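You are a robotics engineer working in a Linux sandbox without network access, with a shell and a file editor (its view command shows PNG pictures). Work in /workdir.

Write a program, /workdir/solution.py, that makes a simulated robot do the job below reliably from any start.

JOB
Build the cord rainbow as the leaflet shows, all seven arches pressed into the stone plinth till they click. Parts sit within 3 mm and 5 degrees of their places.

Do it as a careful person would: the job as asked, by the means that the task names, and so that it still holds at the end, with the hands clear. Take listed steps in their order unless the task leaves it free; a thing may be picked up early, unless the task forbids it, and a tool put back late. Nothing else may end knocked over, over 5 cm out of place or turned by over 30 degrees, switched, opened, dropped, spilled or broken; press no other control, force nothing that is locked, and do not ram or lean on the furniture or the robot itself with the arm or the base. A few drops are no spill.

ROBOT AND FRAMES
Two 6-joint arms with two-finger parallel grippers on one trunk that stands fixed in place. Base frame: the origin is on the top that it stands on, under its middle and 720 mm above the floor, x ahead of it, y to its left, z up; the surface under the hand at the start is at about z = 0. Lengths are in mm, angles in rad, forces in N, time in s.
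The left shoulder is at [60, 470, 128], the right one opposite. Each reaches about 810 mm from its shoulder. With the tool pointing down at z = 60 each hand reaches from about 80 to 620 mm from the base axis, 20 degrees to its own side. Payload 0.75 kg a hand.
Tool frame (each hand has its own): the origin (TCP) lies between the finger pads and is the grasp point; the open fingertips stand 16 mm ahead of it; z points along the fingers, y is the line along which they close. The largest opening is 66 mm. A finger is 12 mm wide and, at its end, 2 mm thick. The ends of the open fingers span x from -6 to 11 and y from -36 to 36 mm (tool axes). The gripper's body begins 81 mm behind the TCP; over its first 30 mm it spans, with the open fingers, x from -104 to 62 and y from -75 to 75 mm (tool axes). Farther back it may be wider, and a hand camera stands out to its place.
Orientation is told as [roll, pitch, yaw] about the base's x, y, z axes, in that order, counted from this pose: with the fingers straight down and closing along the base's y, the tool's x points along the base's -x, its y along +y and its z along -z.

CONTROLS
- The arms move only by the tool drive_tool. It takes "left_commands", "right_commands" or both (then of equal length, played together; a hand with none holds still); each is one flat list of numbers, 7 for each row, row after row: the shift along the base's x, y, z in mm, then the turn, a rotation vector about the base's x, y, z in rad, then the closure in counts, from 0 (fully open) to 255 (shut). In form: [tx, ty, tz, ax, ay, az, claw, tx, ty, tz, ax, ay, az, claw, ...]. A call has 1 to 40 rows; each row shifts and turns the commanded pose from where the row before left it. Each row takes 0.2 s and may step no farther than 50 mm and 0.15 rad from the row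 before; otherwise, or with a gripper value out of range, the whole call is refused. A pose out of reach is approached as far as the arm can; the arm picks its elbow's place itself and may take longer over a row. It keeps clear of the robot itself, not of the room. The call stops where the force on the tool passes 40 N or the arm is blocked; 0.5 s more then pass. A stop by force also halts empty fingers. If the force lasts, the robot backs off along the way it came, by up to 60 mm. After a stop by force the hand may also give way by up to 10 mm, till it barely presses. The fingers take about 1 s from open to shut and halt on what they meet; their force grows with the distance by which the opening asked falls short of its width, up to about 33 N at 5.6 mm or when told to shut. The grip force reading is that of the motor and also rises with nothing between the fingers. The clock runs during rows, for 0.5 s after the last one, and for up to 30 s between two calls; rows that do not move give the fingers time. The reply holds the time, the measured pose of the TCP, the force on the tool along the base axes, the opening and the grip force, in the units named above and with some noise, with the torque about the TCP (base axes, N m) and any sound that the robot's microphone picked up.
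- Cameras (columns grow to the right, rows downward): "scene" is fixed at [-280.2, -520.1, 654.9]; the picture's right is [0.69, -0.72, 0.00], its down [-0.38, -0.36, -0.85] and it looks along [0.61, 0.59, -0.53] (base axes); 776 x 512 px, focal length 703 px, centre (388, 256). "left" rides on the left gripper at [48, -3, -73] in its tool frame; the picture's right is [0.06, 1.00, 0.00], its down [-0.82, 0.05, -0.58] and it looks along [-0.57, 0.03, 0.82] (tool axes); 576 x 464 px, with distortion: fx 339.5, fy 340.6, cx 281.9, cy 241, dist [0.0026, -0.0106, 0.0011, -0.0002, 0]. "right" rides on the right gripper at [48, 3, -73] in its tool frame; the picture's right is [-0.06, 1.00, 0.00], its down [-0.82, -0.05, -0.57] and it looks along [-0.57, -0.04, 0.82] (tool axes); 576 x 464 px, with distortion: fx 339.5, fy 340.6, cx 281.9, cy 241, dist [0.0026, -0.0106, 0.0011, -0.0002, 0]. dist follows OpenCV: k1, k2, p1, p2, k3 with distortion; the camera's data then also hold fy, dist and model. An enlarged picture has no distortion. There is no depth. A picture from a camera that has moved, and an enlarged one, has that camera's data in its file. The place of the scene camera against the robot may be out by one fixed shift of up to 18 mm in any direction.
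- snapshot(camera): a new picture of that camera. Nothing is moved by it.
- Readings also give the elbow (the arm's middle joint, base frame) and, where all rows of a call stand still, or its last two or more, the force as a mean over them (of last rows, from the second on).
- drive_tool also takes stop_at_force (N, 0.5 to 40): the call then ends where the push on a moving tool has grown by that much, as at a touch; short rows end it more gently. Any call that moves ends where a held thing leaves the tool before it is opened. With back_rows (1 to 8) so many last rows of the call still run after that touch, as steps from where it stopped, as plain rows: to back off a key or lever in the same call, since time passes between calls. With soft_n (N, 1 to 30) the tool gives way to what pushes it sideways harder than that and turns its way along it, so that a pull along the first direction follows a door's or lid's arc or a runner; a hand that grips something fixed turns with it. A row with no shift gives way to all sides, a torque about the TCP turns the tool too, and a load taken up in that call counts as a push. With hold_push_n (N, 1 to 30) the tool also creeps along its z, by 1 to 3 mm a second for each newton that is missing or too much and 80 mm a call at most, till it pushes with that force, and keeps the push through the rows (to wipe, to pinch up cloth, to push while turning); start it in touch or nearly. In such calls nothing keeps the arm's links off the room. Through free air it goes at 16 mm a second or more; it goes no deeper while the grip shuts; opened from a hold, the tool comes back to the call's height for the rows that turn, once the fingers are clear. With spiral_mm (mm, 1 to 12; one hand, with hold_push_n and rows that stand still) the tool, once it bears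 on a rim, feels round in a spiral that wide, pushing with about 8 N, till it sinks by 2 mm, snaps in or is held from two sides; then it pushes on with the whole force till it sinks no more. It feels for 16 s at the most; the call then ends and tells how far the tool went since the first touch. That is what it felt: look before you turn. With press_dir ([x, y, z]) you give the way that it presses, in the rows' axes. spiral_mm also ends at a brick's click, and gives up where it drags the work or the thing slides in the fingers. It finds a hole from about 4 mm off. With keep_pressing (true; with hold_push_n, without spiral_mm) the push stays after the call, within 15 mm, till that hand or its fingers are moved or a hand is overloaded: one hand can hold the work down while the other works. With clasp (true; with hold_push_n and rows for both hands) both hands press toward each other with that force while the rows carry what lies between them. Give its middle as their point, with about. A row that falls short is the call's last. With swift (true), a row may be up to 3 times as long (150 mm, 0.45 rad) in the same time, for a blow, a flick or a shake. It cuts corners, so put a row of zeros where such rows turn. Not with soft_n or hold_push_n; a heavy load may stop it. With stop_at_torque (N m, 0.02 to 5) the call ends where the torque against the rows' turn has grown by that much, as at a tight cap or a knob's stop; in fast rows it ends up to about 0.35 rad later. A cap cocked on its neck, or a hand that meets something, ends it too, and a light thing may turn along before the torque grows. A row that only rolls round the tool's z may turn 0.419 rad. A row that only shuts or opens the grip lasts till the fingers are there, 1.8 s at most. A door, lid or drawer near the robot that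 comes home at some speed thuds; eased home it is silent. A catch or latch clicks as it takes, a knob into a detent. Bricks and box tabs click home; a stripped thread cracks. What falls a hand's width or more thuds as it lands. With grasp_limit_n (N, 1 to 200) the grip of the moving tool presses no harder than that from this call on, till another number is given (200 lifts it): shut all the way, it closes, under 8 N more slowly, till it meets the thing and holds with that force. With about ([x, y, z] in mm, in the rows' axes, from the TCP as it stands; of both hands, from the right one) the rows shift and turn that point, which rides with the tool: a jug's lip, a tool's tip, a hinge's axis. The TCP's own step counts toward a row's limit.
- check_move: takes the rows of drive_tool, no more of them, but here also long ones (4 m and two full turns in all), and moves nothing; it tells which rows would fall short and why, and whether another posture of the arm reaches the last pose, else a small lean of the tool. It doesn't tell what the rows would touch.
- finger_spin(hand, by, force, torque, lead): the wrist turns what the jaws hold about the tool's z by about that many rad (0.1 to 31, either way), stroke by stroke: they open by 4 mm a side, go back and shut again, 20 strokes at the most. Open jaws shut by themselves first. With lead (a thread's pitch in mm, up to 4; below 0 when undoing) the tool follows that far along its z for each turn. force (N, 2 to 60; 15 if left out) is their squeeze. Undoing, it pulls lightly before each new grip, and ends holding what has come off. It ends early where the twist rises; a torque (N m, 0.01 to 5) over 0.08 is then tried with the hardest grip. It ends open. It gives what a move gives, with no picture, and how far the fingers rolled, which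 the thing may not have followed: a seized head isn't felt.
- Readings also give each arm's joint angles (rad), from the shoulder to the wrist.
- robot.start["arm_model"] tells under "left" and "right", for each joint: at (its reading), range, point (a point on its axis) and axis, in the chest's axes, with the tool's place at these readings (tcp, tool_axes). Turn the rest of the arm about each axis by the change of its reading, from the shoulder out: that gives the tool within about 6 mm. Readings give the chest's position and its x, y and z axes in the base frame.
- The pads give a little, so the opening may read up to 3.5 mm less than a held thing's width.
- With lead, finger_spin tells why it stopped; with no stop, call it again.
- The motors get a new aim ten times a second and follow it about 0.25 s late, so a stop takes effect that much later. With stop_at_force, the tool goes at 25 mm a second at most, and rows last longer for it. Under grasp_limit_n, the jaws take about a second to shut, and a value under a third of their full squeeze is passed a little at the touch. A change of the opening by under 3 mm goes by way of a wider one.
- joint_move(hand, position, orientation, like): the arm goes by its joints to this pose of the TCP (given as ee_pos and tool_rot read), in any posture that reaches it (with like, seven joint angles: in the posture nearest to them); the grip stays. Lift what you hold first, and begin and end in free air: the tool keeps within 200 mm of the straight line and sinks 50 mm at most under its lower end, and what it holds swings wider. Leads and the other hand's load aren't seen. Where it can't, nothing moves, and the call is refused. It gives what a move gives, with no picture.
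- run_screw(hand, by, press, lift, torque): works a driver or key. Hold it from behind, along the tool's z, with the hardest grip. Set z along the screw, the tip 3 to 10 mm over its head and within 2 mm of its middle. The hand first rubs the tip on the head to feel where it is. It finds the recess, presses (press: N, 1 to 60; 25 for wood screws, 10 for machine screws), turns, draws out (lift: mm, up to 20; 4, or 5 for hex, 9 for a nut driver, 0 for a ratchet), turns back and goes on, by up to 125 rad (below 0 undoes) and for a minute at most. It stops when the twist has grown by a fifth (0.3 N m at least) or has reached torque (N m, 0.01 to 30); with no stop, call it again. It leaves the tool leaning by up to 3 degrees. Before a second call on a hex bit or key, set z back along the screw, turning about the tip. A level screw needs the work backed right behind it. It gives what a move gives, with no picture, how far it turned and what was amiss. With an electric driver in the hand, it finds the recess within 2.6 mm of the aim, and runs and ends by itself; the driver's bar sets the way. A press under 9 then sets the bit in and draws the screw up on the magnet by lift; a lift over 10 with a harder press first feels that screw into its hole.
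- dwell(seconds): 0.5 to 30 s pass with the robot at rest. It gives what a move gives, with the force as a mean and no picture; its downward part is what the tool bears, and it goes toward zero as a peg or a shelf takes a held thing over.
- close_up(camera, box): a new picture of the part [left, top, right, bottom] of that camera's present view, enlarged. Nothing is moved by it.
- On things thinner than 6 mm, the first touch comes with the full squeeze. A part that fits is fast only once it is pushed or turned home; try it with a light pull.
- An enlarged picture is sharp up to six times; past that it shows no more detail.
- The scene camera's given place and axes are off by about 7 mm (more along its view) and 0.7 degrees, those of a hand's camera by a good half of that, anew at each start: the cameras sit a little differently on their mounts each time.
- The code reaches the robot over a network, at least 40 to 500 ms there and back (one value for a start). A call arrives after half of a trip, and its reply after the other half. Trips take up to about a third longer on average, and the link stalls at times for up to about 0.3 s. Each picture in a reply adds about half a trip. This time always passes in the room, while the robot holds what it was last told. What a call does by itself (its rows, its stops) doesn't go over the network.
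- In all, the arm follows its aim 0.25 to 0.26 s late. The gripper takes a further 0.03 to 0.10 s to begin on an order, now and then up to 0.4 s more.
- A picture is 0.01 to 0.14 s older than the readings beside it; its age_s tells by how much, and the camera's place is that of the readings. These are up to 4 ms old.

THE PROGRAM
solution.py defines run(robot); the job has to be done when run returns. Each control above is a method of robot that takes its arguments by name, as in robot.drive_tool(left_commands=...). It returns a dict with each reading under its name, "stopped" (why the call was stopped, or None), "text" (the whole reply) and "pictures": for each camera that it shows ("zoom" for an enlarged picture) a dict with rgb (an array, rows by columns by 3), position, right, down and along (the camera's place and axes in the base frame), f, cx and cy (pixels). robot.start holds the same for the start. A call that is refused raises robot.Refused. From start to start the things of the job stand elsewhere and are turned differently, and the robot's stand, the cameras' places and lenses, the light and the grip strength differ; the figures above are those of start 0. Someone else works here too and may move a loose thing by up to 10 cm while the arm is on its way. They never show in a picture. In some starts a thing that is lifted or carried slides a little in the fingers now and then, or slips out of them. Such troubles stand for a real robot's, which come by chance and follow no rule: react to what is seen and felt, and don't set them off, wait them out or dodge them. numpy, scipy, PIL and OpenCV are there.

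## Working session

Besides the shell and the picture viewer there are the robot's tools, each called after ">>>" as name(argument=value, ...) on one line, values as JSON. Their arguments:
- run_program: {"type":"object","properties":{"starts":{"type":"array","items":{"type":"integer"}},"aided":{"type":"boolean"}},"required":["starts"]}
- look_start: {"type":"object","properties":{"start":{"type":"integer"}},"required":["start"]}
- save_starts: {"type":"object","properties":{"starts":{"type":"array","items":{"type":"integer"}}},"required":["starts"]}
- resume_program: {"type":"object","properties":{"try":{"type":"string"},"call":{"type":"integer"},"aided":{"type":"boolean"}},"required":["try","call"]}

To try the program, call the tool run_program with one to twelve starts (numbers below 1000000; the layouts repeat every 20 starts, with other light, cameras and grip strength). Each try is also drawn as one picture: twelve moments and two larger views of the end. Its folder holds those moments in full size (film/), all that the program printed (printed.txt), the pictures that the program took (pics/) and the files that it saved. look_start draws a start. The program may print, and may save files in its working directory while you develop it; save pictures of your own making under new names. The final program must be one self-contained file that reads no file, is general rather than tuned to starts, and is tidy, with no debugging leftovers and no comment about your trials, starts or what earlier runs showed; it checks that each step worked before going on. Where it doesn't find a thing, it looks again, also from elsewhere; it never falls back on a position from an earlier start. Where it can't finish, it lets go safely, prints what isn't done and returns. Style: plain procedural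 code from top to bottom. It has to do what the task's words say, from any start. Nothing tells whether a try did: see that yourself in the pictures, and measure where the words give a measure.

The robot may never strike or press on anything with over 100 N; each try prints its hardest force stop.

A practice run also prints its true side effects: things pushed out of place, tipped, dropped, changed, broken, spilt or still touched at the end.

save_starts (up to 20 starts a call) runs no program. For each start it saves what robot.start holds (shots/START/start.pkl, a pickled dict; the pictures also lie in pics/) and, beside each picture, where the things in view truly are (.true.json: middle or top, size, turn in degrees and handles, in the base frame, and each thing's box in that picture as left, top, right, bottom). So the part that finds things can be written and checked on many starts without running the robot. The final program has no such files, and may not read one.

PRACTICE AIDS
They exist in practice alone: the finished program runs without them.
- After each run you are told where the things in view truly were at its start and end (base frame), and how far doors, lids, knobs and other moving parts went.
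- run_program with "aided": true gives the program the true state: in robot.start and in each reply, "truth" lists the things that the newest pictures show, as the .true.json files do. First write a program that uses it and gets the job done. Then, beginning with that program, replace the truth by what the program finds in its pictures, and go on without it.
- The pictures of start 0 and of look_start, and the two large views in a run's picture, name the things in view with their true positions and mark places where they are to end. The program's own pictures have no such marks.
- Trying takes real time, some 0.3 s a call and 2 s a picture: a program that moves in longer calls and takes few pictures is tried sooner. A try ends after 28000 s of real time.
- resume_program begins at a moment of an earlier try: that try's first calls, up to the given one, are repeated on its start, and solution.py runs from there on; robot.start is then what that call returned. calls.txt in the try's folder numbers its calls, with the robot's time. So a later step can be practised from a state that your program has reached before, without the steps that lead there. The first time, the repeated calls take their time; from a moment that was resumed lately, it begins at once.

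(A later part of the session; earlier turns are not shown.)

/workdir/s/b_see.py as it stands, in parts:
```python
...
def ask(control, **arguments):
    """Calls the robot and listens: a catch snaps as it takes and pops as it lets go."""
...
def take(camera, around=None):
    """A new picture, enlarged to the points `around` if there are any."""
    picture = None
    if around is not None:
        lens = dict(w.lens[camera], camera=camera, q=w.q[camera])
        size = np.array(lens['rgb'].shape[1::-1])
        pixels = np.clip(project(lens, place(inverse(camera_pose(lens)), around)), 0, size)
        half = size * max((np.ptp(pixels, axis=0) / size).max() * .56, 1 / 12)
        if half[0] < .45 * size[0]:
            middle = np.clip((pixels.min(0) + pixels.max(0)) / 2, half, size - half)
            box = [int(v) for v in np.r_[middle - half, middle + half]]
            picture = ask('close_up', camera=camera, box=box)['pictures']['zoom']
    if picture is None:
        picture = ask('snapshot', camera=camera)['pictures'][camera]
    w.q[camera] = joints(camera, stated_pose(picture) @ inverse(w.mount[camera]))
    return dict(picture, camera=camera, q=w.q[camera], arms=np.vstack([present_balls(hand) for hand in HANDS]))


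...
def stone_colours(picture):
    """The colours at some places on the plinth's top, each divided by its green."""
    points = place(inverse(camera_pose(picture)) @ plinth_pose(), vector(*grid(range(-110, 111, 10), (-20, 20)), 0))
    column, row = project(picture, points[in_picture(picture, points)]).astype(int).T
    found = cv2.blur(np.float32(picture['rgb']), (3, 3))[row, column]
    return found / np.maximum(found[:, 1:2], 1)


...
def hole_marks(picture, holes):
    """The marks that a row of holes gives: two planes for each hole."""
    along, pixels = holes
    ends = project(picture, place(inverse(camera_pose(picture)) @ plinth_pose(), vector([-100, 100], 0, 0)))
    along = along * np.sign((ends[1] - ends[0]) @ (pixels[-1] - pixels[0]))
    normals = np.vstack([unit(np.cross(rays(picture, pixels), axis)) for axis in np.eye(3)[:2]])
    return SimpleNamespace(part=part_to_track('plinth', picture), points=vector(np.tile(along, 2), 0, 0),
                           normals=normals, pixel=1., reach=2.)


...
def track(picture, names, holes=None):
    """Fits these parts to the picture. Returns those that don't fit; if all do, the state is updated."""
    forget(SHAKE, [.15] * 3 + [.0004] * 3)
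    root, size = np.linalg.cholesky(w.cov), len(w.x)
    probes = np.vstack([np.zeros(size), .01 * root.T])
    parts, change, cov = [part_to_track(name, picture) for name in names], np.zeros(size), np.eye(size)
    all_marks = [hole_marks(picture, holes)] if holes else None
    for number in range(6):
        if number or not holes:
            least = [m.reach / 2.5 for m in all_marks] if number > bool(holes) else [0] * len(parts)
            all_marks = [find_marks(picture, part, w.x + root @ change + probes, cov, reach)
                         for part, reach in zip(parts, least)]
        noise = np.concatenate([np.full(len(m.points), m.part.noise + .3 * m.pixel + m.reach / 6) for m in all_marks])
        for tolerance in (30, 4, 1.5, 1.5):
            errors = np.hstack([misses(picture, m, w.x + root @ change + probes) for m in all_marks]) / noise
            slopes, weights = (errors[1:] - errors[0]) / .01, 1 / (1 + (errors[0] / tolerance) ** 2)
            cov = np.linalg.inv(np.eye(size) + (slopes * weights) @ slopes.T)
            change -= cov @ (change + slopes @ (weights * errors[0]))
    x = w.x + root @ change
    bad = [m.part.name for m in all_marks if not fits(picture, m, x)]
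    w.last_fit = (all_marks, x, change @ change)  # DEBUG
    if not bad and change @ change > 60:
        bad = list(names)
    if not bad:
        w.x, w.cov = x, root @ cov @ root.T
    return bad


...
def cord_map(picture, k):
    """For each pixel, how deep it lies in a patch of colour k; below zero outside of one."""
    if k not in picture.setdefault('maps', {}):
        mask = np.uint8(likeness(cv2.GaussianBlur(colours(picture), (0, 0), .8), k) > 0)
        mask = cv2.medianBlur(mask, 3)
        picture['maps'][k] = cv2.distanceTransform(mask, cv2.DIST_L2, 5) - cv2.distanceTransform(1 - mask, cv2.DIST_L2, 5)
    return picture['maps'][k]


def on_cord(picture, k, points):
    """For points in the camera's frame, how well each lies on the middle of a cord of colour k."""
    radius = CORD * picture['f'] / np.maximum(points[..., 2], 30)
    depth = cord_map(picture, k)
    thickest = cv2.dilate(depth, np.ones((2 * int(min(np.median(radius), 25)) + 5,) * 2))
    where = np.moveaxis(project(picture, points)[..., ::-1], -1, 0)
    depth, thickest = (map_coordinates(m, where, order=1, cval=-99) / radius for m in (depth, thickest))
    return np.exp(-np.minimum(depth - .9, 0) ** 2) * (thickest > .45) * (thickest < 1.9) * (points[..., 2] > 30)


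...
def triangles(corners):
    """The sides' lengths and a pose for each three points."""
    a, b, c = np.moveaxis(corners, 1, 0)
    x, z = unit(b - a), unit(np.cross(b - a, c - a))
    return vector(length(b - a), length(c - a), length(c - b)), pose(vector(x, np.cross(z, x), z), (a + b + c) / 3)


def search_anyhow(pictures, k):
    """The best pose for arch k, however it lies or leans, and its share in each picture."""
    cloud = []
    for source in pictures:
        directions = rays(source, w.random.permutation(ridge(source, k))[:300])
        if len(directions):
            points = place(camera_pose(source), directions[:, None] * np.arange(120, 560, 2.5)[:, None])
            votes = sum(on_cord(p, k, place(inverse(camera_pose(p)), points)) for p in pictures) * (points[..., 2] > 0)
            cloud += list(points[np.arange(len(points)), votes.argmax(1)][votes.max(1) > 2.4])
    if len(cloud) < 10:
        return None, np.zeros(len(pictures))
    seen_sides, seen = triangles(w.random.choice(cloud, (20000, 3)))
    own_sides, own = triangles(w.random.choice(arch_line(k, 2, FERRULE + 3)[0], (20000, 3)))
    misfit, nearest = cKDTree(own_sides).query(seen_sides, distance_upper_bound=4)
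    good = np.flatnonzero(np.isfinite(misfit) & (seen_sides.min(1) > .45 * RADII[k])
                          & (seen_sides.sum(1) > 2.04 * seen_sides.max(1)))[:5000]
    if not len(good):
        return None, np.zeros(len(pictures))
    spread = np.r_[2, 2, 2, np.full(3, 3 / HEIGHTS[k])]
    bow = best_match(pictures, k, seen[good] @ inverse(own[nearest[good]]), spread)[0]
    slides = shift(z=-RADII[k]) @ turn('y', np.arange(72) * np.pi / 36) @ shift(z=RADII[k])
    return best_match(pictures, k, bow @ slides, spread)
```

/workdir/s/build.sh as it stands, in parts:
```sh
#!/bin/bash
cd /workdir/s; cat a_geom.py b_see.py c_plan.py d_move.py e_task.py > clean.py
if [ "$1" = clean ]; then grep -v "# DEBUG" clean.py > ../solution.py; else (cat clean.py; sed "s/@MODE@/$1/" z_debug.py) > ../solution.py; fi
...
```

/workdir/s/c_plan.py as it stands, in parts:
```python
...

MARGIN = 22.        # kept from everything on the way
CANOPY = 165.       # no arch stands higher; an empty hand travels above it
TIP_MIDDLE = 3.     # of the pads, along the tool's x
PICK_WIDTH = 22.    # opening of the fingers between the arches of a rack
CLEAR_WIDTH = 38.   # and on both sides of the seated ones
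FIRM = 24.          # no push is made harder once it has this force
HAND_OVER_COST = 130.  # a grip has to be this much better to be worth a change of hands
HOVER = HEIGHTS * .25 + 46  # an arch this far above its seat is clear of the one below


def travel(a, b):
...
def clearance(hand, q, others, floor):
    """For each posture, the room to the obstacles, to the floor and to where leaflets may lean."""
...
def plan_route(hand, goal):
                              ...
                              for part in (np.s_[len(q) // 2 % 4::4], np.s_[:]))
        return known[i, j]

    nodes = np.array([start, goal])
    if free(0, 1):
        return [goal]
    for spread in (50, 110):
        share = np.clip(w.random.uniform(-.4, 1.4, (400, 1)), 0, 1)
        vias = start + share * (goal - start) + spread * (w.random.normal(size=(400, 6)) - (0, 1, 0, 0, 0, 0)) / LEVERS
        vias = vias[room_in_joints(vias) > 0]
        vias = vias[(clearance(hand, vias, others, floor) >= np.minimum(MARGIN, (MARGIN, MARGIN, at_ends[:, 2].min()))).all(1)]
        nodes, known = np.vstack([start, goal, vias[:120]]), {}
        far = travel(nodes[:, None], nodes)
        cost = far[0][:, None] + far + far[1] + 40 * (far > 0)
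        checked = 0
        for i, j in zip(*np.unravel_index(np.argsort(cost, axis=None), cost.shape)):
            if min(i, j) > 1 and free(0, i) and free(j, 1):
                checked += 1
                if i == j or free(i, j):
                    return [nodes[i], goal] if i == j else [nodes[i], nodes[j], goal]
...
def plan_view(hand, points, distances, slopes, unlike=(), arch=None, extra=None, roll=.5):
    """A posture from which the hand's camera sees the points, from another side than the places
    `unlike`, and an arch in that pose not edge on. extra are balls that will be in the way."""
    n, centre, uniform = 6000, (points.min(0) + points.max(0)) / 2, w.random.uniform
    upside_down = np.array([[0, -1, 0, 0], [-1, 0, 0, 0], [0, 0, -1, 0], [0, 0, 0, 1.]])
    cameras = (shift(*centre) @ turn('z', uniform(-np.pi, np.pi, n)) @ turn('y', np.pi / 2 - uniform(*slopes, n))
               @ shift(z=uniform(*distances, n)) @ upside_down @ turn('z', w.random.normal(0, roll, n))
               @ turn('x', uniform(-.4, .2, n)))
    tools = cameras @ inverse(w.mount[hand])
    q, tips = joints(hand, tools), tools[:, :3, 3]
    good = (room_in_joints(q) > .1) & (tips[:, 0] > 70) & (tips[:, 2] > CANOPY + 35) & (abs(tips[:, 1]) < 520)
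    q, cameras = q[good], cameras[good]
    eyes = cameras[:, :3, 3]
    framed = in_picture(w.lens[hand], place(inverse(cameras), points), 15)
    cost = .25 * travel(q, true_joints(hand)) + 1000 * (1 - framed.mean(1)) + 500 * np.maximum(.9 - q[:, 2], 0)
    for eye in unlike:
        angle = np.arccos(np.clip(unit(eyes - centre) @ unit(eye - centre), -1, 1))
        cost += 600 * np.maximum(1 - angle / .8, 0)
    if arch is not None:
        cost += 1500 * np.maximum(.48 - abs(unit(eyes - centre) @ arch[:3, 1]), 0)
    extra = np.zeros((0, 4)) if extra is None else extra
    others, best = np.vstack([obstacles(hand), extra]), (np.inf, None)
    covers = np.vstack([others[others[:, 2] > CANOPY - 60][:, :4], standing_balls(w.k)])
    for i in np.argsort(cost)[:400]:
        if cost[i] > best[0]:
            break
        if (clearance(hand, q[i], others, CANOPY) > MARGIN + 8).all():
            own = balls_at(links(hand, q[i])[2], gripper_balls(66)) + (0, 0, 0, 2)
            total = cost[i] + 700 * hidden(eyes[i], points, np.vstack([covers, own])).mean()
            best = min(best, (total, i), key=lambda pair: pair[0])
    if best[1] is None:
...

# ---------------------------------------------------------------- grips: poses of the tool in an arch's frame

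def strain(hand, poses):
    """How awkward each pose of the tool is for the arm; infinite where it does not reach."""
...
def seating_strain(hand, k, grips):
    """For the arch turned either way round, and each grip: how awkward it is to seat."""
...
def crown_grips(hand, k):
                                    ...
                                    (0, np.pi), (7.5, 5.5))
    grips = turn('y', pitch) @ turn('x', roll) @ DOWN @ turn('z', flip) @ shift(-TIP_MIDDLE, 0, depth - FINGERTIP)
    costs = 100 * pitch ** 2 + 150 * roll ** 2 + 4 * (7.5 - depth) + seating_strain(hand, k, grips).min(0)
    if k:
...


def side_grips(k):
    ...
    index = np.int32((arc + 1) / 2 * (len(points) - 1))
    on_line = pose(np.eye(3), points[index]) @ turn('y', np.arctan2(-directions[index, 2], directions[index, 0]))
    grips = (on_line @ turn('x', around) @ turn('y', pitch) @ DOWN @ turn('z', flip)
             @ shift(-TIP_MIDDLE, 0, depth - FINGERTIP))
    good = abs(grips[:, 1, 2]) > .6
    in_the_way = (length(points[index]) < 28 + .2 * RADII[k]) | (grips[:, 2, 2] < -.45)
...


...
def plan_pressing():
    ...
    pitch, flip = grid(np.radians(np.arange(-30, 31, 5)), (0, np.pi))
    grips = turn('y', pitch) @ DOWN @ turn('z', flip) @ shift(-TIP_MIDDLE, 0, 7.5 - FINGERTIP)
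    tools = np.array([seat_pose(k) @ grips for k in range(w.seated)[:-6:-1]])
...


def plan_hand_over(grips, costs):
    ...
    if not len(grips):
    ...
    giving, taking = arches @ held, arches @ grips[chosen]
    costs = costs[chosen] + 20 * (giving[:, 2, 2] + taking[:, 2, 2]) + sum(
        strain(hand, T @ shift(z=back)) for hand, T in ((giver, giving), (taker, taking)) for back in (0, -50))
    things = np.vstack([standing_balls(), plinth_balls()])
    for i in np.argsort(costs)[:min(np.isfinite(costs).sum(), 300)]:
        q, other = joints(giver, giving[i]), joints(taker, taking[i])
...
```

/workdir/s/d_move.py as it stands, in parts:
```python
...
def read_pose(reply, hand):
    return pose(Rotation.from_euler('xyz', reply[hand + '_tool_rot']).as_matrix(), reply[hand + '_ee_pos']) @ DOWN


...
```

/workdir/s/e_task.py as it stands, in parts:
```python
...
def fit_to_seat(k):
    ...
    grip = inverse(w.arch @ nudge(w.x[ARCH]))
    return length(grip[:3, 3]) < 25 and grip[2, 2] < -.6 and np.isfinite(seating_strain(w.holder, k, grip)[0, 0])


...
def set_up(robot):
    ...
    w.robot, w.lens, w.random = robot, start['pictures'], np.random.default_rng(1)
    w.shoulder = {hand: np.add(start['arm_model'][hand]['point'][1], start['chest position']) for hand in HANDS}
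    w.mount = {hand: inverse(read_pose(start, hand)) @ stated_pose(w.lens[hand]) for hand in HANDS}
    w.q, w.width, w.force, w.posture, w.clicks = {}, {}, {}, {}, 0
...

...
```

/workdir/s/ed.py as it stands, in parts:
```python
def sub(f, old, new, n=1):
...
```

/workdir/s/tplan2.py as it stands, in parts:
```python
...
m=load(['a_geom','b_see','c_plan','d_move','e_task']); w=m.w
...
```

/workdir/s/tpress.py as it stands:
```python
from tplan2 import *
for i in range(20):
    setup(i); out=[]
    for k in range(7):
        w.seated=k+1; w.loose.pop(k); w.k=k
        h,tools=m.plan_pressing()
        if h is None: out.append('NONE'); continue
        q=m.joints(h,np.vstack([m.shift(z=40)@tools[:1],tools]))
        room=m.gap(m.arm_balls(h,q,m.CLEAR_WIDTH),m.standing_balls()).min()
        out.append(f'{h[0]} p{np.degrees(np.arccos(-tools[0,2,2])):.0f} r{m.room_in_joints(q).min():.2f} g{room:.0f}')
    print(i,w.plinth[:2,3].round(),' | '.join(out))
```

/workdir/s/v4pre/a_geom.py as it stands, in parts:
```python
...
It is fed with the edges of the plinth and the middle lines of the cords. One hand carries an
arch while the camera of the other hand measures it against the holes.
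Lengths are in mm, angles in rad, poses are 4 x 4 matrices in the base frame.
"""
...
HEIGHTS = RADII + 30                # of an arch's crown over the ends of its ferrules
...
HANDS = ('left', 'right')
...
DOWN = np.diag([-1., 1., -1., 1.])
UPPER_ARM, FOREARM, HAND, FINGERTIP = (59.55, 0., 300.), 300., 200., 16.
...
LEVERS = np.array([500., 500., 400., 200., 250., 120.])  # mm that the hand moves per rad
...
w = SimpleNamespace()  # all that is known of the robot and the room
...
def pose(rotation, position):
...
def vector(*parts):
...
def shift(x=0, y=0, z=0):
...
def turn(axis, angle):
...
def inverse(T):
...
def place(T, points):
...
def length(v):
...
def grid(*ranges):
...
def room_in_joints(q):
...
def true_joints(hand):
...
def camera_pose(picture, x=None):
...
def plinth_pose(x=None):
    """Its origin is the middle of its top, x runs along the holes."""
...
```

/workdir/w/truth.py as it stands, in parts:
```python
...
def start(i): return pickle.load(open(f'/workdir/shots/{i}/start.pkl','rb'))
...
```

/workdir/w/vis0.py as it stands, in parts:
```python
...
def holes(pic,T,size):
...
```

```bash
cd /workdir/s; cat > e7.py <<'E'
from ed import sub
sub('b_see.py', """    points = place(inverse(camera_pose(picture)) @ plinth_pose(), vector(*grid(range(-110, 111, 10), (-20, 20)), 0))
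""", """    places = vector(*grid(range(-110, 111, 10), (-20, 20)), 0)
    points = place(inverse(camera_pose(picture)) @ plinth_pose(), places)
""")
sub('b_see.py', """        noise = np.concatenate([np.full(len(m.points), m.part.noise + .3 * m.pixel + m.reach / 6) for m in all_marks])
""", """        noise = np.repeat([m.part.noise + .3 * m.pixel + m.reach / 6 for m in all_marks],
                          [len(m.points) for m in all_marks])
""")
sub('b_see.py', """        picture['maps'][k] = cv2.distanceTransform(mask, cv2.DIST_L2, 5) - cv2.distanceTransform(1 - mask, cv2.DIST_L2, 5)
""", """        inside, outside = (cv2.distanceTransform(m, cv2.DIST_L2, 5) for m in (mask, 1 - mask))
        picture['maps'][k] = inside - outside
""")
sub('b_see.py', """    return np.exp(-np.minimum(depth - .9, 0) ** 2) * (thickest > .45) * (thickest < 1.9) * (points[..., 2] > 30)
""", """    possible = (thickest > .45) & (thickest < 1.9) & (points[..., 2] > 30)
    return np.exp(-np.minimum(depth - .9, 0) ** 2) * possible
""")
sub('b_see.py', """    return vector(length(b - a), length(c - a), length(c - b)), pose(vector(x, np.cross(z, x), z), (a + b + c) / 3)
""", """    sides = vector(length(b - a), length(c - a), length(c - b))
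    return sides, pose(vector(x, np.cross(z, x), z), (a + b + c) / 3)
""")
sub('b_see.py', """            votes = sum(on_cord(p, k, place(inverse(camera_pose(p)), points)) for p in pictures) * (points[..., 2] > 0)
""", """            votes = sum(on_cord(p, k, place(inverse(camera_pose(p)), points)) for p in pictures)
            votes[points[..., 2] <= 0] = 0
""")
sub('b_see.py', """    return SimpleNamespace(part=part_to_track""", """    return SimpleNamespace(part=part_to_track""")
sub('c_plan.py', """        vias = start + share * (goal - start) + spread * (w.random.normal(size=(400, 6)) - (0, 1, 0, 0, 0, 0)) / LEVERS
        vias = vias[room_in_joints(vias) > 0]
        vias = vias[(clearance(hand, vias, others, floor) >= np.minimum(MARGIN, (MARGIN, MARGIN, at_ends[:, 2].min()))).all(1)]
""", """        detours = w.random.normal(size=(400, 6)) - (0, 1, 0, 0, 0, 0)  # mostly upward
        vias = start + share * (goal - start) + spread * detours / LEVERS
        vias = vias[room_in_joints(vias) > 0]
        wanted = MARGIN, MARGIN, min(MARGIN, at_ends[:, 2].min())
        vias = vias[(clearance(hand, vias, others, floor) >= wanted).all(1)]
""")
sub('c_plan.py', """    cameras = (shift(*centre) @ turn('z', uniform(-np.pi, np.pi, n)) @ turn('y', np.pi / 2 - uniform(*slopes, n))
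               @ shift(z=uniform(*distances, n)) @ upside_down @ turn('z', w.random.normal(0, roll, n))
               @ turn('x', uniform(-.4, .2, n)))
""", """    cameras = (shift(*centre) @ turn('z', uniform(-np.pi, np.pi, n))
               @ turn('y', np.pi / 2 - uniform(*slopes, n)) @ shift(z=uniform(*distances, n))
               @ facing_back @ turn('z', w.random.normal(0, roll, n)) @ turn('x', uniform(-.4, .2, n)))
""")
sub('c_plan.py', "upside_down = ", "facing_back = ")
sub('c_plan.py', """    cost = .25 * travel(q, true_joints(hand)) + 1000 * (1 - framed.mean(1)) + 500 * np.maximum(.9 - q[:, 2], 0)
""", """    stretched = np.maximum(.9 - q[:, 2], 0)
    cost = .25 * travel(q, true_joints(hand)) + 1000 * (1 - framed.mean(1)) + 500 * stretched
""")
sub('c_plan.py', "others[others[:, 2] > CANOPY - 60][:, :4]", "others[others[:, 2] > CANOPY - 60]")
sub('c_plan.py', """# ---------------------------------------------------------------- grips: poses of the tool in an arch's frame

""", """# ---------------------------------------------------------------- grips: the tool's poses on an arch

def pads_over_cord(depth):
    \"\"\"The tool pointing down on a cord along x, its fingertips that far past the cord's middle.\"\"\"
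    return shift(-TIP_MIDDLE, 0, depth - FINGERTIP)


""")
sub('c_plan.py', """    return shift(-TIP_MIDDLE, 0, depth - FINGERTIP)


def strain""", """    return DOWN @ turn('z', flip) @ shift(-TIP_MIDDLE, 0, depth - FINGERTIP)


def strain""")
sub('c_plan.py', "def pads_over_cord(depth):", "def astride(flip, depth):")
sub('c_plan.py', "turn('x', roll) @ DOWN @ turn('z', flip) @ shift(-TIP_MIDDLE, 0, depth - FINGERTIP)", "turn('x', roll) @ astride(flip, depth)")
sub('c_plan.py', """    on_line = pose(np.eye(3), points[index]) @ turn('y', np.arctan2(-directions[index, 2], directions[index, 0]))
    grips = (on_line @ turn('x', around) @ turn('y', pitch) @ DOWN @ turn('z', flip)
             @ shift(-TIP_MIDDLE, 0, depth - FINGERTIP))
""", """    on_line = shift(*points[index].T) @ turn('y', np.arctan2(-directions[index, 2], directions[index, 0]))
    grips = on_line @ turn('x', around) @ turn('y', pitch) @ astride(flip, depth)
""")
sub('c_plan.py', "turn('y', pitch) @ DOWN @ turn('z', flip) @ shift(-TIP_MIDDLE, 0, 7.5 - FINGERTIP)", "turn('y', pitch) @ astride(flip, 7.5)")
sub('c_plan.py', """    costs = costs[chosen] + 20 * (giving[:, 2, 2] + taking[:, 2, 2]) + sum(
        strain(hand, T @ shift(z=back)) for hand, T in ((giver, giving), (taker, taking)) for back in (0, -50))
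""", """    costs = costs[chosen] + 20 * (giving[:, 2, 2] + taking[:, 2, 2])
    for hand, T in (giver, giving), (taker, taking):
        costs += strain(hand, T) + strain(hand, T @ shift(z=-50))
""")
sub('d_move.py', """    return pose(Rotation.from_euler('xyz', reply[hand + '_tool_rot']).as_matrix(), reply[hand + '_ee_pos']) @ DOWN
""", """    rotation = Rotation.from_euler('xyz', reply[hand + '_tool_rot']).as_matrix()
    return pose(rotation, reply[hand + '_ee_pos']) @ DOWN
""")
sub('e_task.py', """    return length(grip[:3, 3]) < 25 and grip[2, 2] < -.6 and np.isfinite(seating_strain(w.holder, k, grip)[0, 0])
""", """    by_crown = length(grip[:3, 3]) < 25 and grip[2, 2] < -.6
    return by_crown and np.isfinite(seating_strain(w.holder, k, grip)[0, 0])
""")
sub('e_task.py', """    w.shoulder = {hand: np.add(start['arm_model'][hand]['point'][1], start['chest position']) for hand in HANDS}
""", """    chest = np.array(start['chest position'])
    w.shoulder = {hand: chest + start['arm_model'][hand]['point'][1] for hand in HANDS}
""")
sub('b_see.py', """        picture = ask('snapshot'""", """        picture = ask('snapshot'""")
sub('a_geom.py', """arch while the camera of the other hand measures it against the holes.
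""", """arch while the camera of the other hand measures it against the holes. The catches are listened
to: where a click is missing, the arches are pressed again. An arch that has slipped out or has been
moved is searched for, taken up as it lies and passed from hand to hand till it is held by its crown.
""")
sub('c_plan.py', """MARGIN = 22.        # kept from everything on the way
CANOPY = 165.       # no arch stands higher; an empty hand travels above it
TIP_MIDDLE = 3.     # of the pads, along the tool's x
PICK_WIDTH = 22.    # opening of the fingers between the arches of a rack
CLEAR_WIDTH = 38.   # and on both sides of the seated ones
FIRM = 24.          # no push is made harder once it has this force
HAND_OVER_COST = 130.  # a grip has to be this much better to be worth a change of hands
HOVER = HEIGHTS * .25 + 46  # an arch this far above its seat is clear of the one below
""", """MARGIN = 22.                # kept from everything on the way
CANOPY = 165.               # no arch stands higher; an empty hand travels above it
TIP_MIDDLE = 3.             # of the pads, along the tool's x
PICK_WIDTH = 22.            # opening of the fingers between the arches of a rack
CLEAR_WIDTH = 38.           # and on both sides of the seated ones
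FIRM = 24.                  # a push with this force in N is not made any harder
HAND_OVER_COST = 130.       # a grip has to be this much better to be worth a change of hands
HOVER = HEIGHTS * .25 + 46  # an arch this far above its seat is clear of the one below
""")
E
python3 e7.py; ./build.sh; awk 'length>110{print FILENAME":"FNR": "length}' [a-e]_*.py; python3 tplan2.py up 0 15;  python3 tplan2.py lie 3 10; python3 tpress.py | tail -5
```

```text
1781 ../solution.py
b_see.py:70: 111
0 l16 | r2 | l4 | r2 | l5 | r3 | l9 1s
15 l34 | r20 | l26 | r30 | l38 | r31 | l47 1s
3 l^0.8>r2 ok | r^1.0>l1 ok | l^0.9>r1 ok | r^1.0>l1 ok | l^0.9>r1 ok | r^1.0>l1 ok | l^1.0>r2 ok 12s
10 l^1.0>r1>l1 ok | l^0.9>r1>l1 ok | l^1.0>r1>l1 ok | l^0.9>r2>l1 ok | l^0.9>r2>l2 ok | l^0.8>r2>l2 ok | skip 20s
15 [427.   6.] r p20 r0.37 g13 | r p20 r0.32 g13 | r p20 r0.26 g13 | r p25 r0.38 g13 | r p25 r0.32 g13 | r p25 r0.25 g13 | r p30 r0.37 g11
16 [342. 219.] l p0 r0.82 g13 | l p0 r0.78 g13 | l p0 r0.73 g13 | l p0 r0.69 g13 | l p0 r0.64 g13 | l p0 r0.60 g13 | l p0 r0.55 g13
17 [241. -68.] r p0 r0.74 g13 | r p0 r0.70 g13 | r p0 r0.65 g13 | r p0 r0.61 g13 | r p0 r0.56 g13 | r p0 r0.52 g13 | r p0 r0.47 g13
18 [295. -11.] r p0 r0.48 g13 | r p0 r0.45 g13 | r p0 r0.40 g13 | r p0 r0.34 g13 | r p5 r0.44 g13 | r p5 r0.38 g13 | r p5 r0.31 g13
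19 [247.  77.] l p0 r0.75 g13 | l p0 r0.70 g13 | l p0 r0.66 g13 | l p0 r0.62 g13 | l p0 r0.57 g13 | l p0 r0.52 g13 | l p0 r0.48 g13
```

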